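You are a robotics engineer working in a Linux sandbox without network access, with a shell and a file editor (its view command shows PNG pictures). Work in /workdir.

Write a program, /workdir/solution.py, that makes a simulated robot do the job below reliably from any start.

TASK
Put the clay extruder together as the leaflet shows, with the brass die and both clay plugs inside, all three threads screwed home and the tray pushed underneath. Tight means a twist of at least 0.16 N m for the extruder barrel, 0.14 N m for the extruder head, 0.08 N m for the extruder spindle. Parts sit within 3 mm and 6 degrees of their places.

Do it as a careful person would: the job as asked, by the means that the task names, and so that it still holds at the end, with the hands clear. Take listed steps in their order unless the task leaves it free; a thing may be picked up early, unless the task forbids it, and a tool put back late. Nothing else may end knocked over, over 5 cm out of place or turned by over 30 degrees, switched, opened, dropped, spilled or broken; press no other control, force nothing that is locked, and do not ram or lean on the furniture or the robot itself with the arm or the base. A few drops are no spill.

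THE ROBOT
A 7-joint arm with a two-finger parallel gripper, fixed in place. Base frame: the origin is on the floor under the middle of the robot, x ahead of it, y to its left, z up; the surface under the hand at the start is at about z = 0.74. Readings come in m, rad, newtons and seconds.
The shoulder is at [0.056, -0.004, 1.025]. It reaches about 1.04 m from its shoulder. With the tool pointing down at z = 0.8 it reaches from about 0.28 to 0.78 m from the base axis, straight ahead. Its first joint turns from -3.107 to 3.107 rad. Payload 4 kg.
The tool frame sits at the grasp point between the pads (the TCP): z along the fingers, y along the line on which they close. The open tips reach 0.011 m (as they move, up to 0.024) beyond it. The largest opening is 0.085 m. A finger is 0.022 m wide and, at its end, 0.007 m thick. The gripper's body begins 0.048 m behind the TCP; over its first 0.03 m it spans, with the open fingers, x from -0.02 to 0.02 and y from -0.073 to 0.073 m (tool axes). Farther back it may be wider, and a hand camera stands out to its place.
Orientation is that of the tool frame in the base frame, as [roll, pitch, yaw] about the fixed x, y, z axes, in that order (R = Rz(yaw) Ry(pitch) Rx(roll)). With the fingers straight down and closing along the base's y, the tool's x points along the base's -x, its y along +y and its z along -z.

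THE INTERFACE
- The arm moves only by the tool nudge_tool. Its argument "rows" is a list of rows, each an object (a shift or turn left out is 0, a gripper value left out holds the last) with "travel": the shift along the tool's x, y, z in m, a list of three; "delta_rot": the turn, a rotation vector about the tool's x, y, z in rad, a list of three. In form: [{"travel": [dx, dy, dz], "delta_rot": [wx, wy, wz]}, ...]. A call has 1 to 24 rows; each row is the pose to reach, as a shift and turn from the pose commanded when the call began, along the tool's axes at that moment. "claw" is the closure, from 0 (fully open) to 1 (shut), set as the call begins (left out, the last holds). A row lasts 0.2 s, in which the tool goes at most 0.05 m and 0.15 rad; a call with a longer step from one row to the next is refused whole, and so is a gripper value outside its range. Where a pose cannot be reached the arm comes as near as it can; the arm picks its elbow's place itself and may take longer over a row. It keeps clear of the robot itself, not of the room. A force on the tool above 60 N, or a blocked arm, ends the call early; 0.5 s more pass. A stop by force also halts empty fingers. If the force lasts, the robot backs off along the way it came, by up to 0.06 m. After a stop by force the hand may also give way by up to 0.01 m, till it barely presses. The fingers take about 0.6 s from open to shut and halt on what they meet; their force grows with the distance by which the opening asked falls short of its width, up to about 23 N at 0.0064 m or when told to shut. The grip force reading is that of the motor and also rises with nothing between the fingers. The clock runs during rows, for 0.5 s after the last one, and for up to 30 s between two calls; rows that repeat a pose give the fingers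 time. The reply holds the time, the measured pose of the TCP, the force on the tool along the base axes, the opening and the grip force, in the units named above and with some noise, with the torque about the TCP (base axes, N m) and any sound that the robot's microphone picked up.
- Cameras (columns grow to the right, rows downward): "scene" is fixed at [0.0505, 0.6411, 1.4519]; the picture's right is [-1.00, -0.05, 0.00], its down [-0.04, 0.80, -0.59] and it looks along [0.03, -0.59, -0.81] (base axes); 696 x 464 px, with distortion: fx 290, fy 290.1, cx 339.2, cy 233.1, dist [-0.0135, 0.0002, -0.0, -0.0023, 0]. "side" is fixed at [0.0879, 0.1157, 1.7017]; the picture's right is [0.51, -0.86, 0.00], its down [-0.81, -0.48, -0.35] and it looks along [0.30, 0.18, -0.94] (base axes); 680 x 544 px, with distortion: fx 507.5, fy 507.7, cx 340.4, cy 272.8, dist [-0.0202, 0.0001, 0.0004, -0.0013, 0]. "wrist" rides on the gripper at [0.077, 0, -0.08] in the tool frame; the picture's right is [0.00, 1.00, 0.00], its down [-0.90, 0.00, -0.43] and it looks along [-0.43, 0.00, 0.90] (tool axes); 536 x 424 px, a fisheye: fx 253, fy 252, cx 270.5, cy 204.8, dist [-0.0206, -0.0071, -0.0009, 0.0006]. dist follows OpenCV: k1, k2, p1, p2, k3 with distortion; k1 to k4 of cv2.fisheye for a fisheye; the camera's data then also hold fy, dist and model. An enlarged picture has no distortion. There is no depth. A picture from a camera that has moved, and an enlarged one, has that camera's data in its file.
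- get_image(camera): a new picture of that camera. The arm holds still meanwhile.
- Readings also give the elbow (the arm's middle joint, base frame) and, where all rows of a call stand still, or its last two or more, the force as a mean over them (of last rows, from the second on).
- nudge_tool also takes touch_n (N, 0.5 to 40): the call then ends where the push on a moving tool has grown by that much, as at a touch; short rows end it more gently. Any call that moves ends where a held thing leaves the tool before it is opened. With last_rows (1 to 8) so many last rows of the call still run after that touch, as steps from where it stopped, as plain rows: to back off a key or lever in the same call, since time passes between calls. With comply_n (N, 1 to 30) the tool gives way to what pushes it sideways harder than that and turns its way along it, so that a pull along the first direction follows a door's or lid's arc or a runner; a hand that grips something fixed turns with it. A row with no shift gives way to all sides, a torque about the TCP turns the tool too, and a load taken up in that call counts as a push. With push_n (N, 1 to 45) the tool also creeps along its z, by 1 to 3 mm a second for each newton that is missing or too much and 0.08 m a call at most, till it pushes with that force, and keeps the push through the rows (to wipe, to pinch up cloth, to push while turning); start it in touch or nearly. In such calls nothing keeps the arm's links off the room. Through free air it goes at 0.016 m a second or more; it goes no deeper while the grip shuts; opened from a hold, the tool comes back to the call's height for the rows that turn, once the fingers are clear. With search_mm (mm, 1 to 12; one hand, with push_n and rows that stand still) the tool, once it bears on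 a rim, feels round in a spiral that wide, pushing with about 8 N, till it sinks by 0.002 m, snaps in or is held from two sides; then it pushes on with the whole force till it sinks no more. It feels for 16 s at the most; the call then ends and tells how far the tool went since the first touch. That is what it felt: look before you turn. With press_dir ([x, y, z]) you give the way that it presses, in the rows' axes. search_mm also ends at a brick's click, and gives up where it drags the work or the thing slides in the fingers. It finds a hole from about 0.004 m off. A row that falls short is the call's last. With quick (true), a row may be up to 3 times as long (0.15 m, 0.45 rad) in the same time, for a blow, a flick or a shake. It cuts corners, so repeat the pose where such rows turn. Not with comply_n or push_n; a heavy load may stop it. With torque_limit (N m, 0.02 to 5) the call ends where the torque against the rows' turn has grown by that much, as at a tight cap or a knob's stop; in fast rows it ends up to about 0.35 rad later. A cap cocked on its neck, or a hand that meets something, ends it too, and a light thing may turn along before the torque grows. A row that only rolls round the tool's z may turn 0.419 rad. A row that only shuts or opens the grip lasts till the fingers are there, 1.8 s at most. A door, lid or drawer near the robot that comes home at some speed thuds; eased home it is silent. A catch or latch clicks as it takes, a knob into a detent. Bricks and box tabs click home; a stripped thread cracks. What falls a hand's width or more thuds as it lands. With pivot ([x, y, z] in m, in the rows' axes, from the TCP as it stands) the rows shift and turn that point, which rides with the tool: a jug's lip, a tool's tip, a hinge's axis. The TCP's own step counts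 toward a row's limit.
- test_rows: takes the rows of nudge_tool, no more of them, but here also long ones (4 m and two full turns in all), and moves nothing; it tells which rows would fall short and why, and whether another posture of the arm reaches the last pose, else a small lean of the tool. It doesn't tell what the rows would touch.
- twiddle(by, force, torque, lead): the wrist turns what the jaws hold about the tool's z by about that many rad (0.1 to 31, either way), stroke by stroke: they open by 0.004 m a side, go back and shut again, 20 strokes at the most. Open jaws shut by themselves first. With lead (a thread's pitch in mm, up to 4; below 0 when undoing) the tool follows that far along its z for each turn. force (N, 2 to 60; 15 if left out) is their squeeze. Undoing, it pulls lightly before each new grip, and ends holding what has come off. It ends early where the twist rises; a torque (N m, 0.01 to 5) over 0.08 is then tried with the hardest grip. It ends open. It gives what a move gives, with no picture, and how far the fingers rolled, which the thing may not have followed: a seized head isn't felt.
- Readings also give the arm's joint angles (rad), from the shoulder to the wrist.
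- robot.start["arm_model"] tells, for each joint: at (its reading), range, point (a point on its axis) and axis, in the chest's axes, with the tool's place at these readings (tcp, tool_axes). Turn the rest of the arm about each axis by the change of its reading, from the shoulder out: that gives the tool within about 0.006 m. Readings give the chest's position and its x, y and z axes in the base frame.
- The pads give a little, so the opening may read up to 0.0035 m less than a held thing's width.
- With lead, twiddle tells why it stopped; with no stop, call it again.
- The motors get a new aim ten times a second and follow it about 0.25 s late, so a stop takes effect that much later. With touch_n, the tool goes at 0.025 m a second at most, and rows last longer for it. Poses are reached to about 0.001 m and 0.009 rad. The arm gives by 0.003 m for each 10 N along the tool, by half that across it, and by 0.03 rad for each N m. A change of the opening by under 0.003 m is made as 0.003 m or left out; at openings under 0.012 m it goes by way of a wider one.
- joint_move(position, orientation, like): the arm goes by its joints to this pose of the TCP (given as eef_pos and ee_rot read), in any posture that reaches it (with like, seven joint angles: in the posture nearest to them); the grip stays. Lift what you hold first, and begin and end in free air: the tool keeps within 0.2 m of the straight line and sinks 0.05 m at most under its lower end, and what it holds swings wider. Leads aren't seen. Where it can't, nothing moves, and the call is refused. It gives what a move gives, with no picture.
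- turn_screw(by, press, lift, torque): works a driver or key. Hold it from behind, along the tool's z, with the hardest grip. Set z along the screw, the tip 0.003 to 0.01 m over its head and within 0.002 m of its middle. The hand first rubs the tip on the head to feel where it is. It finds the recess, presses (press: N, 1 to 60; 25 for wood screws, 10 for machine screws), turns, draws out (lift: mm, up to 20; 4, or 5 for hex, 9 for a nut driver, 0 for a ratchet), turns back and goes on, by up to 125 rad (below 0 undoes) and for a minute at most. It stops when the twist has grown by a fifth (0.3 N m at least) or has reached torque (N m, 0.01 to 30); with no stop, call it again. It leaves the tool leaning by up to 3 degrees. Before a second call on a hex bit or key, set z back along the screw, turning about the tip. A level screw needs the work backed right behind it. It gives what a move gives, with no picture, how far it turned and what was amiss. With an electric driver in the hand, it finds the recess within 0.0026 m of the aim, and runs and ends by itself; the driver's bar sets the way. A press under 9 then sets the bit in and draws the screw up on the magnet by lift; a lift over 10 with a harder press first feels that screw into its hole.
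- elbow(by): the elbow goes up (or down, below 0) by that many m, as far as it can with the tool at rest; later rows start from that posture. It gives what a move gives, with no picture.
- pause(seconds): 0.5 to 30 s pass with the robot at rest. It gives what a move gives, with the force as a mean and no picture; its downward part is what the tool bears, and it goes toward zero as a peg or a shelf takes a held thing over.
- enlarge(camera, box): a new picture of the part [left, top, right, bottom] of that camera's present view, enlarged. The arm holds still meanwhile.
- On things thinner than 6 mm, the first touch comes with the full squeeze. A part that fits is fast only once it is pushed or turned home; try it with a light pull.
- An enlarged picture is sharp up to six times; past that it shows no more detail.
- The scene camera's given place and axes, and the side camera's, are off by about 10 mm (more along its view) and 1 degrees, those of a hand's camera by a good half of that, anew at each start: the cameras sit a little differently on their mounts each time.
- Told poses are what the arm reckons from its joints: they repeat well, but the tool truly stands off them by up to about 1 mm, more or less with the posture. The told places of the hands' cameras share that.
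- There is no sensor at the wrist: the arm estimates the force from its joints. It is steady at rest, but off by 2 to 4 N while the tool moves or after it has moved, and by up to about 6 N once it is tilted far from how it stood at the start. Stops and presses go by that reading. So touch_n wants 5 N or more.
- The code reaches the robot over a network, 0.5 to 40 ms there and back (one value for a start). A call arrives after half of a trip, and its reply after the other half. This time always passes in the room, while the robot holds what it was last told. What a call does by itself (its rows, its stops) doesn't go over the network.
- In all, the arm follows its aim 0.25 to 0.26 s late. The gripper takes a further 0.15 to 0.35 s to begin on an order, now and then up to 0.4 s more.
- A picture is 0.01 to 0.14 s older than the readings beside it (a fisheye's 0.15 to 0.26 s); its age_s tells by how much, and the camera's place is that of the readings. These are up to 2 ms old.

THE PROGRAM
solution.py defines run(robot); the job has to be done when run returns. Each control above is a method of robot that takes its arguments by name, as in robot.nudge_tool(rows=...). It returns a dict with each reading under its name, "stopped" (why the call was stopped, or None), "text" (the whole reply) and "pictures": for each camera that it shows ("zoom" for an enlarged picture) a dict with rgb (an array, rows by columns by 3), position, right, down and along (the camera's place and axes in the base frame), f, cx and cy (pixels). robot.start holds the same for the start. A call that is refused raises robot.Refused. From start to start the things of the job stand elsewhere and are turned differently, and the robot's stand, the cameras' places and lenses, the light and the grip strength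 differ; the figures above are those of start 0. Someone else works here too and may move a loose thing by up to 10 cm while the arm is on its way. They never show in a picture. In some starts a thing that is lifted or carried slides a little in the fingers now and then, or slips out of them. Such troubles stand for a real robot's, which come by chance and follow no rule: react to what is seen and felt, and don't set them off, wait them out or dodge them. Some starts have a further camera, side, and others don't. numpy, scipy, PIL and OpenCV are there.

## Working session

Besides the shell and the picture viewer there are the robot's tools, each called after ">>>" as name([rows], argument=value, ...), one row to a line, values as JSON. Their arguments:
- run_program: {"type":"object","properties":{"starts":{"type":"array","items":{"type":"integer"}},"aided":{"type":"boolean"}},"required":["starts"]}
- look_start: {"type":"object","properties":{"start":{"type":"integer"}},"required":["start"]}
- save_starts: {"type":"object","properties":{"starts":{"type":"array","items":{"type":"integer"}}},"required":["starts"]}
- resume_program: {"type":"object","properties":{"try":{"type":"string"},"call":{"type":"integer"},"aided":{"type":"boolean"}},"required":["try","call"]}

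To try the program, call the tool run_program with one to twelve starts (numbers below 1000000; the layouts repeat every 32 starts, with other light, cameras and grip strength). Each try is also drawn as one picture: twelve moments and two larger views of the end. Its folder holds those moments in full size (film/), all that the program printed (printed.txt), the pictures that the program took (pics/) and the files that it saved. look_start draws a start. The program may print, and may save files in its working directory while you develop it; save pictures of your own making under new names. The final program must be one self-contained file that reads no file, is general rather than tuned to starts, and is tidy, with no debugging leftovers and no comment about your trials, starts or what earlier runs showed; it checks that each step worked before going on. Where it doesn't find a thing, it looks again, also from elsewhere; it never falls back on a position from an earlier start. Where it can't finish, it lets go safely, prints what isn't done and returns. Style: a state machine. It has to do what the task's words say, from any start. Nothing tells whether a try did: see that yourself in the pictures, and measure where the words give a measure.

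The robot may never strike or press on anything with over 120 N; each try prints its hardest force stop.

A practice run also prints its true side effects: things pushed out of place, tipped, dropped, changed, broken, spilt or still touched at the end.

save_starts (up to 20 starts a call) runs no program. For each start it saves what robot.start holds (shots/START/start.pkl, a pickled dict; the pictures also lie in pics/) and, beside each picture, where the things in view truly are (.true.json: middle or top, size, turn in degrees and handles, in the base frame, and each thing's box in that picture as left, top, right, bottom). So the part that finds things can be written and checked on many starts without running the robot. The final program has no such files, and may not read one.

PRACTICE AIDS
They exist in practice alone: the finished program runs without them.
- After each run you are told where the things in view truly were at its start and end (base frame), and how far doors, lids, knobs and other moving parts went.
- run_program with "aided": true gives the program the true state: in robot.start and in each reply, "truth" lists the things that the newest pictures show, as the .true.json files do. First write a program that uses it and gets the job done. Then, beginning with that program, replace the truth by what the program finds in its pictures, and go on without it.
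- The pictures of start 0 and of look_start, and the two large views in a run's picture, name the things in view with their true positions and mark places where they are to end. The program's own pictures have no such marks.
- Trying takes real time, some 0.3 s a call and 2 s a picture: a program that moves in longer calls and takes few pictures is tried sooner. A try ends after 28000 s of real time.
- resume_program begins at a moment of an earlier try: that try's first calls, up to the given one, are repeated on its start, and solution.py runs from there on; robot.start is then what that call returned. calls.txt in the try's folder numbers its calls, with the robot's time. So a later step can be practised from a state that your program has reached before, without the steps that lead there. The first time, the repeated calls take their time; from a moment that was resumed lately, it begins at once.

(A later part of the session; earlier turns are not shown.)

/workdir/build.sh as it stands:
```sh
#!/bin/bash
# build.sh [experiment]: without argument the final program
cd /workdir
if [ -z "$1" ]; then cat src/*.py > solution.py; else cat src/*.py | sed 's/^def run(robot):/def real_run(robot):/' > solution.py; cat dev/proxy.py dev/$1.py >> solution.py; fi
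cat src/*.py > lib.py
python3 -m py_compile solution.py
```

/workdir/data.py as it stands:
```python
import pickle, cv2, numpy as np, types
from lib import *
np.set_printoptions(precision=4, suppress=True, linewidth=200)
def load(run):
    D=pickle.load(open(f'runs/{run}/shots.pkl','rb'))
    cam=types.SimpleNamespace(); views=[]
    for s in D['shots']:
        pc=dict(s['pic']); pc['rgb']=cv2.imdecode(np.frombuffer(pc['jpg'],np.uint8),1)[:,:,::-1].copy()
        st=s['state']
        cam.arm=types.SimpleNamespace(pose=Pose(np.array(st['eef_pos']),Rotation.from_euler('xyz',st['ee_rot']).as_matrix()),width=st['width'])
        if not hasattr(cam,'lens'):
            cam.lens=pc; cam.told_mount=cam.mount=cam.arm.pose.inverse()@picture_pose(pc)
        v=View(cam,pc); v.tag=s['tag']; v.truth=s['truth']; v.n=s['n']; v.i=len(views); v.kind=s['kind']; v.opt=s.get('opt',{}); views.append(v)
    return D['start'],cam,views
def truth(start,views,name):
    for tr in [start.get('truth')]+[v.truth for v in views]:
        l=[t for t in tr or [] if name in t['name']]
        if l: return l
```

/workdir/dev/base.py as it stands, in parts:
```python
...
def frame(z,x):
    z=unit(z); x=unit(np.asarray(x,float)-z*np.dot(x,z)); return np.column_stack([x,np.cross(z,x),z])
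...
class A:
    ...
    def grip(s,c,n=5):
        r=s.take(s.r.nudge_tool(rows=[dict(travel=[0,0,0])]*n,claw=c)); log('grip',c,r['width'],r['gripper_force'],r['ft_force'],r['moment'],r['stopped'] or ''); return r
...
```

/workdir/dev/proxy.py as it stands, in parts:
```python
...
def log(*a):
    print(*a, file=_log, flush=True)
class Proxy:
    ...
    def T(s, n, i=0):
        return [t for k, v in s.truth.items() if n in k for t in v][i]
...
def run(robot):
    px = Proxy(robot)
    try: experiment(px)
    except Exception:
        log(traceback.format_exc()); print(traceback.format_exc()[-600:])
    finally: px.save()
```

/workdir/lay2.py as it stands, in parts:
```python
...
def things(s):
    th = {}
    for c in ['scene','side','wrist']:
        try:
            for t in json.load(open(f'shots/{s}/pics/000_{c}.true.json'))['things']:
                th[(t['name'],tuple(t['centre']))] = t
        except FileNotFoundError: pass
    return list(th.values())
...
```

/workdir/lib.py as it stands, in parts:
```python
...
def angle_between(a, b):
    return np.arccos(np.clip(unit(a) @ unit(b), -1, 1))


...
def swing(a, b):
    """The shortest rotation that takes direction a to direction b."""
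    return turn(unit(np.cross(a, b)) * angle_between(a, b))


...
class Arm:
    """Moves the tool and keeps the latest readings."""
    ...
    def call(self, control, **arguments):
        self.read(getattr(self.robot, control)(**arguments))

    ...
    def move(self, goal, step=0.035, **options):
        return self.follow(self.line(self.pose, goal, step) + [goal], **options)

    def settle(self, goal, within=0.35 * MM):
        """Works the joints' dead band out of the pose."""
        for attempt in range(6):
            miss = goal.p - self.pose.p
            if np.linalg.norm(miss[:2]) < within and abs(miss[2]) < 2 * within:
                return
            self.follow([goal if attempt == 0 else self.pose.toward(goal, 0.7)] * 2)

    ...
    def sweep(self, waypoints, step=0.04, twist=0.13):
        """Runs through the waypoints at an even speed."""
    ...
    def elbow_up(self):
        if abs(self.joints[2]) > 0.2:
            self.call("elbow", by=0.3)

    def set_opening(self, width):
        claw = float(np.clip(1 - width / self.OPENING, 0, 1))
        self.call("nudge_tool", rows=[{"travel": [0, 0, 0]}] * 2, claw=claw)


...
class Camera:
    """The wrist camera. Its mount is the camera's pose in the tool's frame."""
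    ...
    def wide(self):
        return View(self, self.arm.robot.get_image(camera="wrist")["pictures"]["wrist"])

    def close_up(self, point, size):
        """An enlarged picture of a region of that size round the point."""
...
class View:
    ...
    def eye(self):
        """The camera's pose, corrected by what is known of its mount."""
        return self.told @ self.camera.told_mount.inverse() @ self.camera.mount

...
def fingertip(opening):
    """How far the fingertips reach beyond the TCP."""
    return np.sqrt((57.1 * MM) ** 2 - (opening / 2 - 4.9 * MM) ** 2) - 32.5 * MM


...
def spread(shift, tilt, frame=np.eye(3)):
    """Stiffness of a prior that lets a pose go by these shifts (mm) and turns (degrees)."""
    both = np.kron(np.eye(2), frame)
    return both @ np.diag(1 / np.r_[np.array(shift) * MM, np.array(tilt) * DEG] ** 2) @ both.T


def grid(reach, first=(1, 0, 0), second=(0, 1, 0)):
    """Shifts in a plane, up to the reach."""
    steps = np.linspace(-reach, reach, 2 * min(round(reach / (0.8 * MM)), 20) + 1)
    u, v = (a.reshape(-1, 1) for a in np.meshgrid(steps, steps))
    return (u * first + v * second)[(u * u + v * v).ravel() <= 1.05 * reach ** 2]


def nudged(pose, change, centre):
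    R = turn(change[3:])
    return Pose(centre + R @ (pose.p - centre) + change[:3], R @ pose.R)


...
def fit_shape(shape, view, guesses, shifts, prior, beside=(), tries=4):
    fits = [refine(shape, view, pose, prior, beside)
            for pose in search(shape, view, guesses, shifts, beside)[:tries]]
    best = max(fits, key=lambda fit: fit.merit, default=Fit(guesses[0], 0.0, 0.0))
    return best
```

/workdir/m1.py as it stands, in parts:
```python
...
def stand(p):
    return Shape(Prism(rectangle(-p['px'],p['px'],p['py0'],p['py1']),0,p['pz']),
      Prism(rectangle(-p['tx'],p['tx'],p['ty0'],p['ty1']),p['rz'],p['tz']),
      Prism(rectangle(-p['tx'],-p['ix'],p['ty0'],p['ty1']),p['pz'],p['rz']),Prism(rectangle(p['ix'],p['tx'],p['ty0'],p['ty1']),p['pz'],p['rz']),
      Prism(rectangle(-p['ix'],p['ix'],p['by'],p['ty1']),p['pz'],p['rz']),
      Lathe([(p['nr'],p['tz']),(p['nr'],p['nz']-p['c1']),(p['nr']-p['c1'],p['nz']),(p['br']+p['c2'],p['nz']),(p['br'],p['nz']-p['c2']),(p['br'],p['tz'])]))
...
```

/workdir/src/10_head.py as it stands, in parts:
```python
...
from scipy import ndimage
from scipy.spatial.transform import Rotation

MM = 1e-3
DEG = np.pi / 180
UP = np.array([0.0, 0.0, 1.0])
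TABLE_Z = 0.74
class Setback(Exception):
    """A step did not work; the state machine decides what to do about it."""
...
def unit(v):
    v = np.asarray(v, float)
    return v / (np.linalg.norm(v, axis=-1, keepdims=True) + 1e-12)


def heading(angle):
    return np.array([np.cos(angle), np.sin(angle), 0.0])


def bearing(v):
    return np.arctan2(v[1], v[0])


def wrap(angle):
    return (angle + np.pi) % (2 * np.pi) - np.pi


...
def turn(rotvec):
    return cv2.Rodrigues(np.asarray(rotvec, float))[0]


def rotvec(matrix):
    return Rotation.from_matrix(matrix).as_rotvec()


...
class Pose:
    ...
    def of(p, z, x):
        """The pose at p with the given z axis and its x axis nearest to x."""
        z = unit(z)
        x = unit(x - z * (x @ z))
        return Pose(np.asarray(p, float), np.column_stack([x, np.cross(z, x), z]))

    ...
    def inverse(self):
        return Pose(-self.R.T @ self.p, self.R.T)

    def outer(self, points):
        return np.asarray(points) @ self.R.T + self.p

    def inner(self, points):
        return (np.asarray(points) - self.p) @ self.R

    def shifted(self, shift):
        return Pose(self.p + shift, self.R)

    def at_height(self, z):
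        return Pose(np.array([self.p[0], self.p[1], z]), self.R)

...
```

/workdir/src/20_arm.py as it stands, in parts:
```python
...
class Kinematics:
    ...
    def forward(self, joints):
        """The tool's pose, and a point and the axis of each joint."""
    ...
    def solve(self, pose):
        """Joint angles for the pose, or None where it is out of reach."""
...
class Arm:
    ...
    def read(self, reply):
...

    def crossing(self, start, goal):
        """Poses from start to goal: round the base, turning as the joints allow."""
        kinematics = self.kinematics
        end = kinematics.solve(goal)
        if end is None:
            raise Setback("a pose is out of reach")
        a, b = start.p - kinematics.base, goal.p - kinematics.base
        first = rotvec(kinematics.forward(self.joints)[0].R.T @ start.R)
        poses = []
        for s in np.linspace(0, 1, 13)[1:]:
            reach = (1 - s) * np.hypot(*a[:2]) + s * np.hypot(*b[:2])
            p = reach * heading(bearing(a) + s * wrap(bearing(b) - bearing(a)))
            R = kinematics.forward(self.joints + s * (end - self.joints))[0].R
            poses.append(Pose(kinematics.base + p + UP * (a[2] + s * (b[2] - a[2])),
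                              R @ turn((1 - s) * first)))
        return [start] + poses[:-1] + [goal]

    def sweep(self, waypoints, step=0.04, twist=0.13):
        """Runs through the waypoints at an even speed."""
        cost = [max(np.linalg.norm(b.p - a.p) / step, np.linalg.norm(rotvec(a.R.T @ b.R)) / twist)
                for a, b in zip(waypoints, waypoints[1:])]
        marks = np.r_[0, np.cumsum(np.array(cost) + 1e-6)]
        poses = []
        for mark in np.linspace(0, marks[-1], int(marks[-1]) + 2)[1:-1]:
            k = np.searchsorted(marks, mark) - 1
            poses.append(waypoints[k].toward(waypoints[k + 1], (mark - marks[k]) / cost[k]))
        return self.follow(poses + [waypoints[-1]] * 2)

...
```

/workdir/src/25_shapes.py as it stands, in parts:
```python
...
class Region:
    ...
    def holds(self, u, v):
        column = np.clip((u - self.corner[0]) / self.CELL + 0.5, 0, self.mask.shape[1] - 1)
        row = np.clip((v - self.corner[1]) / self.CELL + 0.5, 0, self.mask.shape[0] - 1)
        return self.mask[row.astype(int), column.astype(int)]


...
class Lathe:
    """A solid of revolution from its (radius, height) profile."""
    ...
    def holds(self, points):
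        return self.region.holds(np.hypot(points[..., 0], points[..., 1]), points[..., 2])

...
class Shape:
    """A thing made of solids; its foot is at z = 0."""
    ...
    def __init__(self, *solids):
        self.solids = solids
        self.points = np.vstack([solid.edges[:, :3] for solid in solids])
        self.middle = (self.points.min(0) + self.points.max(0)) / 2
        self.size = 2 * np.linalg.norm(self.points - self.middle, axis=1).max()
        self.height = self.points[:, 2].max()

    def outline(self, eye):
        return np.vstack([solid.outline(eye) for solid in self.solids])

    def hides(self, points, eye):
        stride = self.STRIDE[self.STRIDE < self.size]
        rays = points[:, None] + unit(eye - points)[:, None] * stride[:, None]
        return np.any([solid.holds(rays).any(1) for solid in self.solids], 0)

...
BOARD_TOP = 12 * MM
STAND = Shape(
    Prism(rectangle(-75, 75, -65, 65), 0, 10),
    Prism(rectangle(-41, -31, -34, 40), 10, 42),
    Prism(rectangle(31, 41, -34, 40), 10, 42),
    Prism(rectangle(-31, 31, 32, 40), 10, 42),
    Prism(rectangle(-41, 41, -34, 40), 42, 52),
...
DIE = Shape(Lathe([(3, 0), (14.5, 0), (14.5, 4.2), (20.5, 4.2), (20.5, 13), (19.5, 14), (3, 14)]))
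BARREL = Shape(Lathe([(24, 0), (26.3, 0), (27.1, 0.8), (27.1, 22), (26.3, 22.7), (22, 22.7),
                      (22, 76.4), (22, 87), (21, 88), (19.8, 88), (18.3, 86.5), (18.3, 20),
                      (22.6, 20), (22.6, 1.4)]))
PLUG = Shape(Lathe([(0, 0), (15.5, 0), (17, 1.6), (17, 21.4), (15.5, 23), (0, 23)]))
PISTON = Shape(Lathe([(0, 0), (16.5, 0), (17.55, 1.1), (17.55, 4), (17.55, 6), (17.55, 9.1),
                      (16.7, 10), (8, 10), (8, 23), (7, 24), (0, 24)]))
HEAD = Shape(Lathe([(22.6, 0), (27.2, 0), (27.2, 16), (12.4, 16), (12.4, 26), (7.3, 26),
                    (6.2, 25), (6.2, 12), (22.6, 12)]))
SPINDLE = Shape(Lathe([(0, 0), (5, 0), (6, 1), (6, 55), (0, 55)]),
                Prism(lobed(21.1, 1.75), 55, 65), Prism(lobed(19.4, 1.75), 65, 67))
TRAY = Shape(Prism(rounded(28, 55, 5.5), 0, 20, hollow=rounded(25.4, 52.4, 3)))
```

View /workdir/v/a.png

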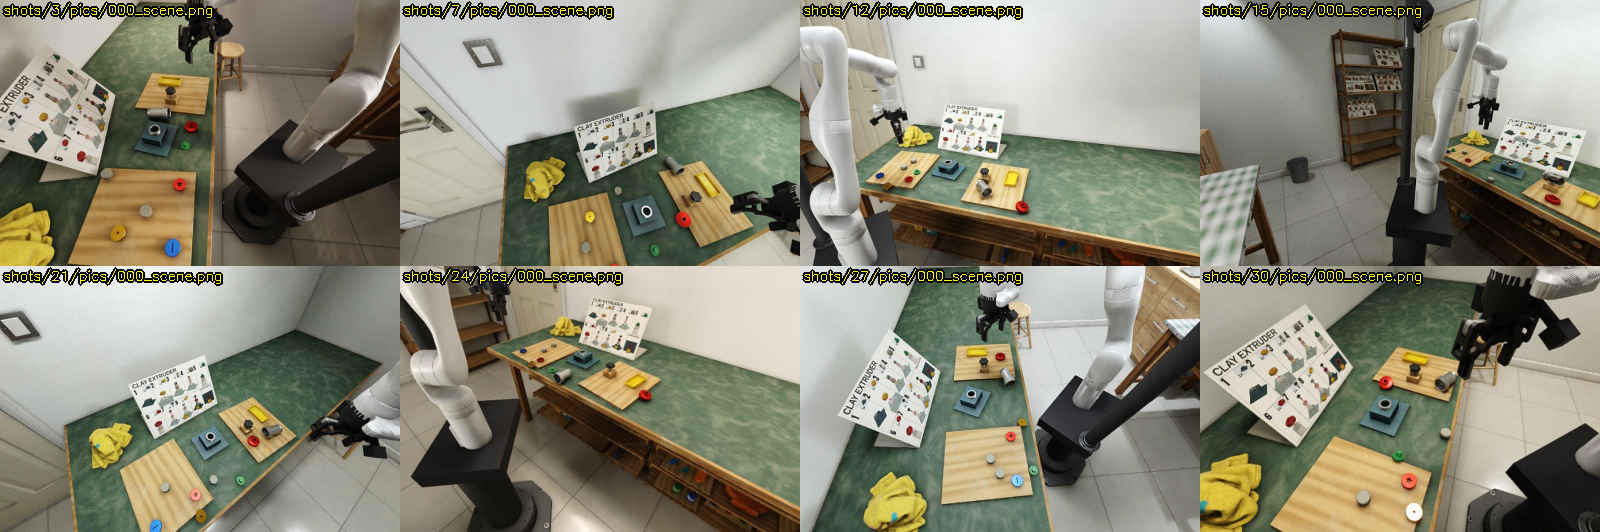

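```bash
cd /workdir && python3 - <<'E'
import re
s=open('src/25_shapes.py').read()
s=s.replace('''        self.height = self.points[:, 2].max()

''','''        self.height = self.points[:, 2].max()
        self.low, self.high = self.points.min(0), self.points.max(0)
        steps = [np.linspace(a + 0.4 * MM, b - 0.4 * MM, int((b - a) / (3.5 * MM)) + 2)
                 for a, b in zip(self.low, self.high)]
        cells = np.stack(np.meshgrid(*steps, indexing="ij"), -1)
        solid = np.any([part.holds(cells) for part in solids], 0)
        self.skin = np.vstack([self.points[::2], cells[solid & ~ndimage.binary_erosion(solid)]])

''')
s+='''HOLDER = Shape(Lathe([(0, 0), (29, 0), (29, 30), (0, 30)]))
'''
open('src/25_shapes.py','w').write(s)
s=open('src/20_arm.py').read()
a=s.index('    def crossing'); b=s.index('    def sweep')
s=s[:a]+s[b:]
open('src/20_arm.py','w').write(s)
E
cat > src/40_scene.py <<'E'


# ---------------------------------------------------------------- what is on the table

@dataclass(frozen=True)
class Pinch:
    """A way to hold a round part (mm): its width there, the height on its axis,
    how far the fingertips pass that point, and the tool's angles to the axis (degrees)."""
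    width: float
    height: float
    inset: float
    leans: tuple


@dataclass(frozen=True)
class Kind:
    name: str
    shape: Shape
    pinches: tuple = ()


SLIGHT = (0, 8, -8, 16, -16, 26)
ASIDE = (45, -45, 60, -60, 75, -75, 90, -90)
KINDS = {kind.name: kind for kind in [
    Kind("stand", STAND),
    Kind("die", DIE, (Pinch(41, 12.5, 5.5, SLIGHT),)),
    Kind("barrel", BARREL, (Pinch(44, 74, 12, SLIGHT), Pinch(44, 48, 13, ASIDE))),
    Kind("plug", PLUG, (Pinch(34, 19, 6, SLIGHT), Pinch(34, 19, 5, ASIDE))),
    Kind("piston", PISTON, (Pinch(16, 20, 7, SLIGHT), Pinch(16, 22, 4, ASIDE))),
    Kind("head", HEAD, (Pinch(54.4, 11.5, 7, SLIGHT), Pinch(24.8, 23, 5, SLIGHT))),
    Kind("spindle", SPINDLE, (Pinch(40.5, 61, 9, SLIGHT), Pinch(12, 42, 5, ASIDE))),
    Kind("tray", TRAY),
    Kind("other die", DIE),
    Kind("holder", HOLDER)]}


@dataclass(eq=False)
class Thing:
    kind: Kind
    pose: Pose

    shape = property(lambda self: self.kind.shape)
    name = property(lambda self: self.kind.name)
    centre = property(lambda self: self.pose.outer(self.shape.middle))


class Scene:
    BOARD = np.array([0.135, 0.16])

    def __init__(self):
        self.things = []
        self.boards = []
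        self.clutter = np.zeros((0, 3))

    def all(self, name):
        return [thing for thing in self.things if thing.name == name]

    def floor(self, points, margin=0.0):
        """The height of the table or board under each point."""
        height = np.full(np.shape(points)[:-1], TABLE_Z)
        for board in self.boards:
            over = (np.abs(board.inner(points)[..., :2]) < self.BOARD + margin).all(-1)
            height = np.where(over, TABLE_Z + BOARD_TOP, height)
        return height

    def resting(self, shape, pose):
        """The pose, raised or lowered until the shape touches the table or a board."""
        points = pose.outer(shape.skin)
        return pose.shifted(UP * (self.floor(points) - points[:, 2]).max())

    def room(self, *without):
        clouds = [thing.pose.outer(thing.shape.skin) for thing in self.things if thing not in without]
        return Room(self, np.vstack(clouds + [self.clutter]))


def hand_boxes(opening):
    """Low and high corners (tool frame) of boxes round the fingers, hand, camera and wrist."""
    y, tip, span = opening / 2 / MM, fingertip(opening) / MM, 62 + 130 * opening
    finger = np.array([[-11, y, tip - 8, 11, y + 7.5, tip], [-11, y, tip - 40, 11, y + 15, tip - 7],
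                       [-16, y, tip - 56, 16, y + 33, tip - 38]])
    body = [[-20, -span, -100, 20, span, -25], [-42, -42, -360, 42, 42, -95],
            [-53, -20, -120, 0, 20, -80], [0, -15, -125, 98, 15, -78], [0, -46, -172, 78, 46, -128]]
    boxes = np.vstack([finger, finger[:, [0, 4, 2, 3, 1, 5]] * [1, -1, 1, 1, -1, 1], body]) * MM
    return boxes[:, :3], boxes[:, 3:]


class Room:
    """Tells how near the hand and its load come to everything else."""
    FAR = 0.03
    SHARES = np.array(np.meshgrid(*[[0, 0.5, 1]] * 3)).reshape(3, -1).T

    def __init__(self, scene, points):
        self.scene = scene
        self.points = points

    def distance(self, frame, low, high):
        local = frame.inner(self.points)
        local = local[((local > low.min(0) - self.FAR) & (local < high.max(0) + self.FAR)).all(1)]
        outside = np.maximum(np.maximum(low[:, None] - local, local - high[:, None]), 0)
        return np.sqrt((outside ** 2).sum(2).min(initial=self.FAR ** 2))

    def headroom(self, frame, low, high):
        """How high each box is over the table and the boards."""
        points = frame.outer(low[:, None] + self.SHARES * (high - low)[:, None])
        return (points[..., 2] - self.scene.floor(points, 4 * MM)).min(1)

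    def gap(self, tool, opening):
        """The hand's clearance; the fingers may come nearer to the table than the rest."""
        low, high = hand_boxes(opening)
        headroom = self.headroom(tool, low, high)
        least = min(4 * (headroom[:6].min() - 1 * MM), headroom[6:].min() - 5 * MM)
        return least if least <= 0 else min(least, self.distance(tool, low, high))

    def load_gap(self, shape, pose):
        low, high = shape.low[None], shape.high[None]
        return min(self.headroom(pose, low, high)[0], self.distance(pose, low, high))
E
cat > src/50_plan.py <<'E'


# ---------------------------------------------------------------- planning

@dataclass
class Grip:
    hold: Pose          # the part in the tool's frame
    width: float

    @property
    def opening(self):
        return self.width + 16 * MM


def spun(angle):
    return Pose(np.zeros(3), turn(UP * angle))


def pitched(angle):
    """A turn about the tool's y; a positive one lifts the camera's side."""
    return Pose(np.zeros(3), turn([0, angle, 0]))


def backed(tool, distance):
    return tool.shifted(-distance * tool.z)


def pinch_grip(point, width, inset, lean, spin=0.0):
    """The grip round a point of the part, its camera side toward the bearing spin."""
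    tool = Pose.of(point, -UP, heading(spin)) @ pitched(lean)
    return Grip(backed(tool, fingertip(width) - inset).inverse(), width)


class Planner:
    LEAST_GAP = 2.5 * MM
    LEAST_SLACK = 0.06
    BACK = 0.06

    def __init__(self, kinematics, scene):
        self.kinematics = kinematics
        self.scene = scene

    def ease(self, room, stations):
        """How well the arm can take these (tool pose, opening) pairs: 0 for not at all, up to 2."""
        gap, slack = np.inf, np.inf
        for tool, opening in stations:
            gap = min(gap, room.gap(tool, opening))
            if gap < self.LEAST_GAP:
                return 0.0
        for tool in {id(tool): tool for tool, _ in stations}.values():
            slack = min(slack, self.kinematics.slack(self.kinematics.solve(tool)))
            if slack < self.LEAST_SLACK:
                return 0.0
        return 1.2 * np.tanh(gap / (10 * MM)) + 0.8 * np.tanh(slack / 0.4)

    def grasp_ease(self, room, tool, grip):
        return self.ease(room, [(tool, grip.opening), (tool, grip.width),
                                (backed(tool, 0.025), grip.opening),
                                (backed(tool, self.BACK), grip.opening),
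                                (tool.shifted(0.05 * UP), grip.width)])

    def best_spin(self, room, pose, grip, rate, count=24):
        """The turn of a round part about its axis that suits the arm best: (rating, tool pose)."""
        level = np.cross(pose.z, UP)
        if np.linalg.norm(level) > 0.05:
            pose = Pose.of(pose.p, pose.z, level)
        tools = [pose @ spun(k * 2 * np.pi / count) @ grip.hold.inverse() for k in range(count)]
        return max(((rate(room, tool, grip), tool) for tool in tools), key=lambda entry: entry[0])

    def raised(self, pose, height):
        """Joint angles for the pose lifted to a height, drawn in as far as need be."""
        inward = -heading(bearing(pose.p - self.kinematics.base))
        for pull in (0, 0.03, -0.03, 0.06, -0.06, 0.1, -0.1, 0.16):
            joints = self.kinematics.solve(pose.at_height(max(height, pose.p[2])).shifted(pull * inward))
            if self.kinematics.slack(joints) > 0.02:
                return joints
        return None

    def route(self, start, joints, goal, clearance):
        """Tool poses from start to goal, as low as they can be and still keep clear."""
        ends = [self.kinematics.solve(pose) for pose in (start, goal)]
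        if self.kinematics.slack(ends[1]) < 0:
            raise Setback("a pose is out of reach")
        needed = min(0.018, clearance(start) - 1 * MM, clearance(goal) - 1 * MM)
        for height in (0, *np.arange(min(start.p[2], goal.p[2]) + 0.04, 1.2, 0.04)):
            stops = [joints if ends[0] is None else ends[0], self.raised(start, height),
                     self.raised(goal, height), ends[1]]
            if any(stop is None for stop in stops):
                continue
            for near, far in ((joints, stops[0]), (stops[0], stops[1]), (stops[3], stops[2])):
                far[6] = near[6] + wrap(far[6] - near[6])
            path = np.vstack([np.linspace(a, b, int(np.abs((b - a) / self.STEP).max()) + 2)[1:]
                              for a, b in zip(stops, stops[1:])])
            poses = [self.kinematics.forward(point)[0] for point in path]
            if all(clearance(pose) >= needed for pose in poses):
                return [start] + poses[:-1] + [goal]
        raise Setback("no clear way for the arm")

    STEP = np.array([0.035, 0.035, 0.06, 0.05, 0.1, 0.08, 0.15])
E
cat > src/45_look.py <<'E'


# ---------------------------------------------------------------- finding a thing's pose

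def resting_guesses(scene, shape, spot, tilts):
    """Poses of the shape with its middle over the spot, for each tilt in many directions."""
    guesses = []
    for tilt in tilts:
        count = 1 if tilt % 180 == 0 else 12 if tilt < 50 else 24
        for way in np.arange(count) * 2 * np.pi / count:
            R = turn(heading(way) * tilt * DEG)
            guesses.append(scene.resting(shape, Pose(spot - R @ shape.middle, R)))
    return guesses


def calibrate(camera, views, stand):
    """Finds the camera's true mount, and the stand's pose, from several views of the stand."""
    points = STAND.points[::25]

    def rays(pose):
        return unit(pose.outer(points))

    def unknowns(x):
        mount = nudged(camera.told_mount, x[:6], camera.told_mount.p)
        return mount, Pose(np.array([x[6], x[7], TABLE_Z]), turn(UP * x[8]))

    def misfit(x):
        mount, pose = unknowns(x)
        errors = [(rays((tool @ mount).inverse() @ pose) - seen).ravel() / 0.01 for tool, seen in sights]
        return np.concatenate(errors + [x[:3] / (6 * MM), x[3:6] / (0.7 * DEG)])

    x = np.r_[np.zeros(6), stand.p[:2], bearing(stand.x)]
    for reach in (16 * MM, 4 * MM):
        guesses = [stand @ spun(angle * DEG) for angle in ((0, -2, 2) if reach > 10 * MM else (0,))]
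        fits = [fit_shape(STAND, view, guesses, grid(reach), spread([6, 6, 5], [1, 1, 2])) for view in views]
        sights = [(view.told @ camera.told_mount.inverse(), rays(view.eye.inverse() @ fit.pose))
                  for view, fit in zip(views, fits) if fit.support > 0.45]
        if len(sights) < 3:
            raise Setback("the stand is not seen well enough to measure it")
        x = least_squares(misfit, x, loss="soft_l1", x_scale=0.01).x
        camera.mount, stand = unknowns(x)
    return stand
E
sed -i 's/^from scipy.spatial.transform/from scipy.optimize import least_squares\nfrom scipy.spatial.transform/' src/10_head.py
./build.sh && python3 - <<'E'
import time; t=time.time()
from data import *
import pickle
print(time.time()-t,[len(s.skin) for s in (STAND,DIE,BARREL,TRAY,SPINDLE)])
start,cam,views=load('006_start0')
S=Pose(np.array([0.429,0.398,0.74])+[.004,-.003,0],turn(UP*-46*DEG))
vs=[v for v in views if v.tag=='stand'][::2]
print([ (v.i,np.round(v.tool.z,2)) for v in vs])
for sel in (vs,[vs[0],vs[2],vs[4],vs[6]]):
    cam.mount=cam.told_mount; t=time.time()
    P=calibrate(cam,sel,S); print(time.time()-t,P.p,np.degrees(bearing(P.x)),(cam.mount.p-cam.told_mount.p)*1000,np.degrees(rotvec(cam.mount.R@cam.told_mount.R.T)))
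m=pickle.load(open('v/mount6.pkl','rb')); print(m)
E
```

```text
0.34654688835144043 [6836, 532, 1892, 840, 547]
[(4, array([-0.  , -0.01, -1.  ])), (6, array([ 0.13,  0.56, -0.82])), (8, array([-0.,  0., -1.])), (10, array([-0.47,  0.44, -0.76])), (12, array([ 0., -0., -1.])), (14, array([ 0.31, -0.29, -0.91])), (16, array([ 0.,  0., -1.]))]
2.441652536392212 [0.4277 0.3982 0.74  ] -47.12562204514223 [-4.3788 -1.5387 -2.3246] [-0.197  0.172  0.107]
1.4416289329528809 [0.4276 0.3981 0.74  ] -47.16041162335652 [-4.643  -1.4993 -1.9843] [-0.2073  0.1798  0.1575]
Pose(p=array([ 0.0725, -0.0022, -0.0811]), R=array([[-0.0029, -0.9044, -0.4267],
       [ 1.    , -0.0048,  0.0033],
       [-0.005 , -0.4267,  0.9044]]))
```

```bash
cd /workdir && cat > src/60_work.py <<'E'


# ---------------------------------------------------------------- handling

class Handler:
    """Looks at, picks up and sets down things."""
    TOUCH = 7.0

    def __init__(self, robot):
        self.arm = Arm(robot)
        self.camera = Camera(self.arm)
        self.scene = Scene()
        self.planner = Planner(self.arm.kinematics, self.scene)
        self.held = None
        self.grip = None

    def travel(self, goal):
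        room = self.scene.room(self.held)

        def clearance(tool):
            gap = room.gap(tool, self.arm.width)
            if self.held:
                gap = min(gap, room.load_gap(self.held.shape, tool @ self.grip.hold))
            return gap

        stopped = self.arm.sweep(self.planner.route(self.arm.pose, self.arm.joints, goal, clearance))
        if stopped:
            raise Setback(f"the arm was stopped on its way: {stopped}")
        self.arm.elbow_up()

    def viewpoint(self, point, distance, side, lean=0.0, slant=22 * DEG):
        """The tool pose that shows the point from a distance, the camera toward the bearing side."""
        tool = Pose.of(np.zeros(3), -UP, heading(side)) @ pitched(lean)
        ahead = self.camera.mount.p + distance * np.array([-np.sin(slant), 0, np.cos(slant)])
        return tool.shifted(point - tool.R @ ahead)

    def refit(self, thing, view, reach=5 * MM, tilt=2.0):
        fit = fit_shape(thing.shape, view, [thing.pose], grid(reach), spread([4, 4, 1], [tilt, tilt, 5]))
        log('refit', thing.name, round(fit.support, 2), (fit.pose.p - thing.pose.p) * 1000, 'tilt', np.degrees(angle_between(fit.pose.z, UP)).round(1))
        return fit

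    def take(self, thing, grip, tool):
        arm = self.arm
        arm.set_opening(grip.opening)
        self.travel(backed(tool, self.planner.BACK))
        fit = self.refit(thing, self.camera.close_up(thing.centre, 1.4 * thing.shape.size))
        tool = tool.shifted(fit.pose.outer(thing.shape.middle) - thing.centre)
        thing.pose = fit.pose
        arm.move(backed(tool, 0.035))
        if arm.move(tool, step=0.005, touch_n=self.TOUCH):
            raise Setback("the fingers met something")
        arm.settle(tool, 0.6 * MM)
        arm.set_opening(0)
        self.held, self.grip = thing, Grip(arm.pose.inverse() @ thing.pose, grip.width)
        arm.move(arm.pose.shifted(0.05 * UP), step=0.015)

    def measure_hold(self):
        thing, tool = self.held, self.arm.pose
        guess = tool @ self.grip.hold
        view = self.camera.close_up(guess.outer(thing.shape.middle), 1.3 * thing.shape.size)
        fit = fit_shape(thing.shape, view, [guess], grid(3 * MM, tool.x, tool.z),
                        spread([3, 1, 2], [1.5, 6, 1.5], tool.R))
        hold = tool.inverse() @ fit.pose
        log('hold', thing.name, round(fit.support, 2), (hold.p - self.grip.hold.p) * 1000, 'axis', hold.z, self.grip.hold.z)
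        self.grip = Grip(hold, self.grip.width)
        return view
E
cat > dev/aid.py <<'E'
def from_truth(px, H):
    names = {'stand': 'stand', 'brass': 'die', 'barrel': 'barrel', 'plug': 'plug', 'piston': 'piston', 'extruder head': 'head', 'spindle': 'spindle', 'tray': 'tray', 'star die': 'other die', 'ribbon die': 'other die'}
    H.scene.things.clear(); H.scene.boards.clear()
    for k, l in px.truth.items():
        for t in l:
            c = np.array(t['centre']); R = turn(UP * t['yaw'] * DEG)
            if 'board' in k: H.scene.boards.append(Pose(c, R))
            for a, b in names.items():
                if a in k:
                    kind = KINDS[b]
                    H.scene.things.append(Thing(kind, Pose(c - R @ kind.shape.middle, R)))
                    H.scene.things[-1].truth = t
    for t in H.scene.all('spindle'):
        H.scene.things.append(Thing(KINDS['holder'], t.pose))
def ckpt(px, obj, name):
    import copy
    r = obj.arm.robot; obj.arm.robot = None
    pickle.dump(obj, open('ck_%s_%d.pkl' % (name, px.n), 'wb')); obj.arm.robot = r
    log('CKPT', name, px.n)
E
cat > dev/e5.py <<'E'
def experiment(px):
    H=Handler(px); arm=H.arm; cam=H.camera; K=arm.kinematics; PL=H.planner; sc=H.scene
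    arm.elbow_up()
    from_truth(px,H)
    stand=sc.all('stand')[0]; az=bearing(stand.pose.p-K.base)
    px.tag='survey'
    for d in (-35,0,35):
        H.travel(H.viewpoint(K.base+0.56*heading(az+d*DEG)+UP*0.74,0.40,az+d*DEG,0,12*DEG)); cam.wide()
    from_truth(px,H); stand=sc.all('stand')[0]
    px.tag='cal'; views=[]
    for d,dist in ((-90,0.2),(-30,0.27),(30,0.2),(90,0.27)):
        H.travel(H.viewpoint(stand.centre,dist,az+d*DEG)); views.append(cam.close_up(stand.centre,0.21))
    stand.pose=calibrate(cam,views,stand.pose); log('stand',stand.pose.p,cam.mount.p-cam.told_mount.p)
    def on(h): return stand.pose.shifted(UP*h*MM)
    def plan(thing,pinch,entry,leans):
        best=(0,)
        for lean in leans:
            grip=pinch_grip(UP*pinch.height*MM,pinch.width*MM,pinch.inset*MM,lean*DEG)
            a,tool=PL.best_spin(sc.room(thing),thing.pose,grip,PL.grasp_ease)
            b,_=PL.best_spin(sc.room(thing),on(entry),grip,PL.grasp_ease)
            log('lean',lean,round(a,2),round(b,2))
            if min(a,b)-abs(lean)*.004>best[0]: best=(min(a,b)-abs(lean)*.004,grip,tool)
        return best[1:]
    def insert(entry,depth):
        thing=H.held; H.measure_hold()
        _,tool=PL.best_spin(sc.room(thing),on(entry),H.grip,PL.grasp_ease)
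        H.travel(tool.shifted(0.035*UP))
        H.measure_hold()
        f=H.refit(stand,cam.close_up(stand.centre,0.18),tilt=0.3)
        now=arm.pose@H.grip.hold
        goal=Pose(on(entry).p+(f.pose.p-stand.pose.p)*[1,1,0],swing(now.z,UP)@now.R)@H.grip.hold.inverse()
        arm.move(goal.shifted(4*MM*UP),step=0.015); arm.settle(goal.shifted(4*MM*UP))
        cam.close_up(on(entry).p,0.1)
        st=arm.move(goal.shifted(-depth*MM*UP),step=0.002,touch_n=7)
        log('INSERT',thing.name,st,'foot',((arm.pose@H.grip.hold).p-stand.pose.p)*1000)
        cam.close_up(on(entry).p,0.1)
    def release():
        thing=H.held; thing.pose=arm.pose@H.grip.hold
        arm.set_opening(H.grip.opening); H.held=None
        arm.move(backed(arm.pose,0.06),step=0.02); cam.close_up(thing.centre,0.14)
        log('TRUTH',[ (t['name'],t['centre'],t['tilt'],t['foot_top_z']) for k,l in px.truth.items() for t in l if thing.name in k])
    px.tag='die'
    die=sc.all('die')[0]
    H.take(die,*plan(die,die.kind.pinches[0],64,(0,8,16)))
    insert(64,7); release()
    px.tag='barrel'
    bar=sc.all('barrel')[0]; c=np.array(bar.truth['centre'])
    H.travel(H.viewpoint(c,0.22,bearing(c-K.base)))
    v=cam.close_up(c,0.15)
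    f=fit_shape(BARREL,v,resting_guesses(sc,BARREL,c,[85]),grid(12*MM),spread([5,5,3],[8,8,8])); bar.pose=f.pose; log('barrel',f.support,bar.centre,f.pose.z)
    H.take(bar,*plan(bar,bar.kind.pinches[1],74,ASIDE))
    insert(74,25); release()
    ckpt(px,H,'barrel_on')
    bar.pose=Pose(bar.pose.p,np.eye(3))
    H.take2=None
    grip=pinch_grip(UP*74*MM,44*MM,12*MM,0)
    _,tool=PL.best_spin(sc.room(bar),Pose(on((bar.pose.p[2]-.74)/MM).p),grip,PL.grasp_ease)
    arm.set_opening(grip.opening); H.travel(backed(tool,0.06)); cam.close_up(bar.centre,0.14)
    arm.move(tool,step=0.005,touch_n=7); arm.settle(tool)
    ckpt(px,H,'barrel_regrasp')
    for k in range(4):
        arm.call('twiddle',by=12.5,lead=1.5,torque=0.25); cam.close_up(bar.centre,0.14); log('TRUTH',px.T('barrel'))
        if 'twist' in arm.text or 'torque' in arm.text: break
E
cat > build.sh <<'E'
#!/bin/bash
# build.sh [experiment [checkpoint.pkl]]: without argument the final program
cd /workdir
if [ -z "$1" ]; then cat src/*.py | grep -v '^ *log(' > solution.py
else cat src/*.py | sed 's/^def run(robot):/def real_run(robot):/' > solution.py; cat dev/proxy.py dev/aid.py dev/$1.py >> solution.py
  if [ -n "$2" ]; then python3 -c "import sys,base64,zlib;print('CK=',base64.b64encode(zlib.compress(open('$2','rb').read())))" >> solution.py; else echo 'CK=None' >> solution.py; fi
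fi
cat src/*.py > lib.py; echo 'log = lambda *a: None' >> lib.py
python3 -m py_compile solution.py
E
python3 - <<'E'
s=open('/workdir/dev/aid.py').read()
s=s[:s.index('def ckpt')]+'''import io, base64, zlib
class _P(pickle.Pickler):
    def persistent_id(s, o):
        if isinstance(o, Proxy): return ('robot',)
        if isinstance(o, Kind): return ('kind', o.name)
        if isinstance(o, type) and globals().get(o.__name__) is o and o.__module__ == __name__: return ('cls', o.__name__)
    def reducer_override(s, o):
        if isinstance(o, np.ndarray) and o.ndim == 3 and o.size > 100000: return np.zeros, (o.shape, o.dtype)
        return NotImplemented
def ckpt(px, obj, name):
    _P(open('ck_%d_%s.pkl' % (px.n, name), 'wb'), 2).dump(obj); log('CKPT', name, px.n)
def restore(px):
    class U(pickle.Unpickler):
        def persistent_load(s, p): return px if p[0] == 'robot' else KINDS[p[1]] if p[0] == 'kind' else globals()[p[1]]
    return U(io.BytesIO(zlib.decompress(base64.b64decode(CK)))).load()
'''
open('/workdir/dev/aid.py','w').write(s)
E
./build.sh e5
```

```text
(no output)
```

>>> run_program(starts=[0], aided=true)

```text
start 0: the program ran to its end; ended at 209 s after 85 calls; force stops 0; side effects: none; picture: runs/009_start0/film.png
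truly, at the start (base frame, m): clay extruder stand middle [0.429, 0.398, 0.772], turned -47.0 degrees; brass twig die middle [0.156, 0.526, 0.759], turned 173.0 degrees; grey clay plug middle [0.172, 0.364, 0.751], turned 15.0 degrees; grey clay plug middle [0.188, 0.578, 0.763], turned 137.0 degrees; extruder piston middle [0.336, 0.469, 0.752], turned 149.0 degrees; yellow catch tray middle [0.647, 0.168, 0.762], turned -48.0 degrees; extruder barrel middle [0.311, 0.24, 0.766], turned 157.0 degrees; extruder head middle [0.533, 0.095, 0.765], turned -53.0 degrees; extruder spindle middle [0.53, 0.237, 0.785], turned -48.0 degrees; extruder ware board middle [0.577, 0.185, 0.761], turned -48.0 degrees
truly, at the end (base frame, m): clay extruder stand middle [0.429, 0.398, 0.772], turned -47.0 degrees; brass twig die middle [0.429, 0.398, 0.807], turned -107.0 degrees; grey clay plug middle [0.172, 0.364, 0.751], turned 15.0 degrees; grey clay plug middle [0.188, 0.578, 0.763], turned 137.0 degrees; extruder piston middle [0.336, 0.469, 0.752], turned 149.0 degrees; yellow catch tray middle [0.647, 0.168, 0.762], turned -48.0 degrees; extruder barrel middle [0.429, 0.398, 0.838], turned 160.0 degrees; extruder head middle [0.533, 0.095, 0.765], turned -53.0 degrees; extruder spindle middle [0.53, 0.237, 0.785], turned -48.0 degrees; red star die middle [0.188, 0.454, 0.759], turned -43.0 degrees; extruder ware board middle [0.577, 0.185, 0.761], turned -48.0 degrees; extruder leaflet middle [0.652, 0.612, 0.873], turned -41.0 degrees; die ware board middle [0.202, 0.593, 0.746], turned -43.0 degrees; blue ribbon die middle [0.064, 0.571, 0.759], turned -43.0 degrees
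```

```bash
cd /workdir; ls runs/009_start0; cut -c1-330 runs/009_start0/log.txt | grep -v '^lean' | sed -n '22,200p' | sed 's/ q \[[^]]*\]//; s/ M \[[^]]*\]//' | grep -v ' pic '; grep ^lean runs/009_start0/log.txt | tr '\n' ';'
```

```text
calls.txt
ck_71_barrel_on.pkl
ck_81_barrel_regrasp.pkl
film
film.png
log.txt
pics
printed.txt
shots.pkl
solution.py
#21 33.0 nudge 2 {'claw': 0.332} [411.8 414.8 942.9] F [-0.3, 0.7, -2.0] w57.1 g0 mean force: [-0.42, 0.44, -1.93]
#22 35.5 nudge 9  [155.7 524.6 841.7] F [0.5, 0.5, -1.3] w57.1 g0 
refit die 0.88 [ 0.0002 -0.6583 -0.0272] tilt 0.4
#24 36.5 nudge 2  [156.1 525.7 816.8] F [0.9, 0.1, -1.9] w57.1 g0 
#25 38.8 nudge 9 {'touch_n': 7.0} [156.  525.6 781. ] F [0.5, -0.2, -0.9] w57.1 g0 
#26 40.6 nudge 2 {'claw': 1.0} [156.  525.5 781. ] F [0.8, 0.0, -0.8] w40.8 g22 mean force: [0.63, -0.2, -0.69]
#27 42.1 nudge 5  [155.3 525.7 831.6] F [0.3, 0.1, -4.6] w40.8 g23 
hold die 0.91 [ 0.5778  0.3342 -0.0975] axis [ 0.0076 -0.0016 -1.    ] [ 0.0054  0.0005 -1.    ]
#29 45.2 nudge 12  [428.9 397.6 867.5] F [-1.2, 1.3, -3.0] w40.8 g23 
#30 46.8 elbow 0 {'by': 0.3} [428.6 397.8 867.4] F [-0.9, -1.4, -2.1] w40.8 g23 out of reach, approached as far as the arm can: row 1
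hold die 0.88 [-0.2315 -0.1319 -0.4807] axis [ 0.0076 -0.0025 -1.    ] [ 0.0076 -0.0016 -1.    ]
refit stand 0.46 [-0.0198 -0.2169  0.4036] tilt 0.2
#33 48.3 nudge 4  [428.8 397.9 836.1] F [0.8, -1.7, -1.5] w40.8 g22 
#34 49.2 nudge 2  [427.6 397.8 836.9] F [1.6, -1.1, -2.2] w40.8 g23 
#35 50.1 nudge 2  [427.6 397.8 836.4] F [0.6, -0.8, -2.5] w40.8 g22 
#36 51.0 nudge 2  [428.7 397.9 836. ] F [0.6, -0.7, -1.1] w40.8 g22 
#37 51.9 nudge 2  [427.8 397.5 836.7] F [0.5, -0.8, -0.6] w40.8 g22 
#38 52.8 nudge 2  [427.8 397.5 836.5] F [0.3, -0.4, -0.6] w40.8 g23 
#39 53.9 nudge 2  [428.3 397.5 836.3] F [0.4, -0.4, -2.1] w40.8 g23 
#41 55.9 nudge 7 {'touch_n': 7} [428.3 398.3 829. ] F [-1.4, 0.7, 0.4] w40.8 g23 stopped in row 7: the force on the tool changed by as much as was asked; the commanded pose now lies on the row's line, as far along as the tool got
INSERT die stopped in row 7: the force on the tool changed by as much as was asked; the commanded pose now lies on the row's line, as far along as the tool got foot [ 0.4349  0.2753 60.5511]
#43 57.2 nudge 2 {'claw': 0.332} [428.3 398.3 829. ] F [-1.3, 0.6, 0.0] w57.1 g0 mean force: [-1.15, 0.67, 0.11]
#44 58.7 nudge 5  [428.  398.4 889.3] F [0.5, -0.3, -2.7] w57.1 g0 
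TRUTH [('brass twig die', [0.429, 0.399, 0.807], 0, [0.8, 0.814]), ('red star die', [0.188, 0.454, 0.759], 0, [0.752, 0.766]), ('die ware board', [0.202, 0.593, 0.746], 0, [0.74, 0.752]), ('blue ribbon die', [0.064, 0.571, 0.759], 0, [0.752, 0.766])]
#46 62.6 nudge 17  [320.3 244.8 889.3] F [-0.2, 1.7, 0.2] w57.1 g0 
#47 63.4 elbow 0 {'by': 0.3} [320.4 245.  889.1] F [-0.2, 1.8, 0.1] w57.1 g0 out of reach, approached as far as the arm can: row 1
barrel 0.2189868955463453 [0.3074 0.2419 0.7688] [-0.2587  0.9653  0.035 ]
#49 66.5 nudge 2 {'claw': 0.297} [320.4 245.  889.1] F [0.2, 2.0, 0.3] w59.8 g0 mean force: [-0.02, 1.9, 0.35]
#50 69.2 nudge 11  [293.1 291.7 819. ] F [-0.9, -0.3, 0.9] w59.8 g0 
#51 70.2 elbow 0 {'by': 0.3} [293.3 291.6 819.4] F [-1.2, 0.0, 0.7] w59.8 g0 out of reach, approached as far as the arm can: row 1
refit barrel 0.3 [ 0.9002  1.7814 -0.468 ] tilt 88.7
#53 71.2 nudge 2  [300.5 275.7 799.9] F [-0.7, 0.6, 0.7] w59.8 g0 
#54 73.3 nudge 8 {'touch_n': 7.0} [306.3 254.5 774.4] F [-0.1, 0.2, 1.0] w59.8 g0 
#55 74.3 nudge 2  [306.4 253.4 774.3] F [0.0, 0.3, 0.3] w59.8 g0 
#56 76.1 nudge 2 {'claw': 1.0} [306.  253.4 774.4] F [-1.0, 0.4, 0.0] w42.8 g23 mean force: [-0.66, 0.31, 0.05]
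#57 77.6 nudge 5  [306.1 253.5 824.7] F [-1.3, 0.5, -2.4] w42.8 g23 
hold barrel 0.31 [-4.4997  0.5705 -1.5201] axis [ 0.7422  0.0035 -0.6702] [ 0.715   0.0131 -0.699 ]
#59 82.8 nudge 22  [424.5 399.3 905.2] F [-0.1, -0.5, -4.1] w43.2 g23 
#60 85.2 elbow 0 {'by': 0.3} [423.7 400.  905. ] F [0.8, 0.2, -2.3] w43.2 g23 out of reach, approached as far as the arm can: row 1
hold barrel 0.39 [-0.0985 -0.1311  2.6892] axis [ 0.7452  0.0085 -0.6668] [ 0.7422  0.0035 -0.6702]
refit stand 0.22 [ 1.1486 -0.2723 -0.0112] tilt 0.0
#63 86.5 nudge 3  [423.  400.1 875.9] F [1.0, 1.5, -1.9] w43.2 g23 
#64 87.4 nudge 2  [423.1 400.2 875.4] F [1.2, 1.2, -1.2] w43.2 g23 
#65 88.3 nudge 2  [422.8 400.6 876.3] F [1.0, 1.7, -1.8] w43.2 g23 
#67 90.8 nudge 16 {'touch_n': 7} [422.4 400.8 862.4] F [0.5, 0.4, 2.1] w42.8 g23 stopped in row 10: the force on the tool changed by as much as was asked; the commanded pose now lies on the row's line, as far along as the tool got
INSERT barrel stopped in row 10: the force on the tool changed by as much as was asked; the commanded pose now lies on the row's line, as far along as the tool got foot [ 0.8036 -0.0096 64.4082]
#69 92.2 nudge 2 {'claw': 0.297} [422.4 400.8 862.4] F [0.4, 0.3, 1.6] w59.5 g0 mean force: [0.42, 0.28, 1.73]
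#70 93.5 nudge 4  [379.6 414.1 902.7] F [0.0, 0.6, -1.1] w59.5 g0 
TRUTH [('extruder barrel', [0.429, 0.398, 0.842], 0, [0.798, 0.886])]
CKPT barrel_on 71
#72 94.5 nudge 2 {'claw': 0.297} [379.8 413.9 902.5] F [-0.1, 0.4, -1.1] w59.5 g0 mean force: [0.07, 0.55, -1.2]
#73 97.4 nudge 12  [427.9 399.  948.1] F [1.0, -0.6, 0.9] w59.5 g0 
#75 100.6 nudge 13 {'touch_n': 7} [428.3 398.6 888.8] F [-0.3, 0.5, -0.2] w59.5 g0 
#76 101.5 nudge 2  [427.3 397.2 887.9] F [-0.2, 0.8, -0.6] w59.5 g0 
#77 102.4 nudge 2  [427.6 399.  888.4] F [-0.7, -0.6, -0.8] w59.5 g0 
#78 103.3 nudge 2  [427.3 397.9 887.9] F [-1.4, -0.4, -1.3] w59.5 g0 
#79 104.2 nudge 2  [428.1 398.5 888.9] F [-1.7, -0.8, -1.2] w59.5 g0 
#80 105.1 nudge 2  [428.1 398.3 889.1] F [-0.4, -0.7, -0.5] w59.5 g0 
#81 106.0 nudge 2  [427.1 398.5 888. ] F [0.2, 0.6, -0.5] w59.5 g0 
CKPT barrel_regrasp 81
#82 167.8 twidd 0 {'by': 12.5, 'lead': 1.5, 'torque': 0.25} [428.  398.5 886.5] F [-0.2, 0.8, -1.9] w64.9 g0 mean force: [-0.36, 0.71, -1.83] | fingers rolled: 12.497 | strokes: 6
TRUTH {'name': 'extruder barrel', 'centre': [0.429, 0.398, 0.84], 'size': [0.055, 0.055, 0.088], 'yaw': 158.0, 'tilt': 0, 'foot_top_z': [0.796, 0.884]}
#84 208.6 twidd 0 {'by': 12.5, 'lead': 1.5, 'torque': 0.25} [427.8 398.1 885.9] F [0.3, 0.6, -0.1] w64.9 g0 mean force: [0.2, 0.62, -0.23] | fingers rolled: 5.986 | strokes: 5 | stopped: the twist at the wrist rose to the torque asked for
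TRUTH {'name': 'extruder barrel', 'centre': [0.429, 0.398, 0.838], 'size': [0.055, 0.055, 0.088], 'yaw': 160.0, 'tilt': 0, 'foot_top_z': [0.794, 0.882]}
lean 0 1.92 1.49;lean 8 1.85 1.41;lean 16 1.76 1.28;lean 45 1.91 1.96;lean -45 1.79 1.97;lean 60 1.94 1.9;lean -60 1.87 1.96;lean 75 1.93 1.81;lean -75 1.93 1.91;lean 90 1.91 1.6;lean -90 1.91 1.72;
```

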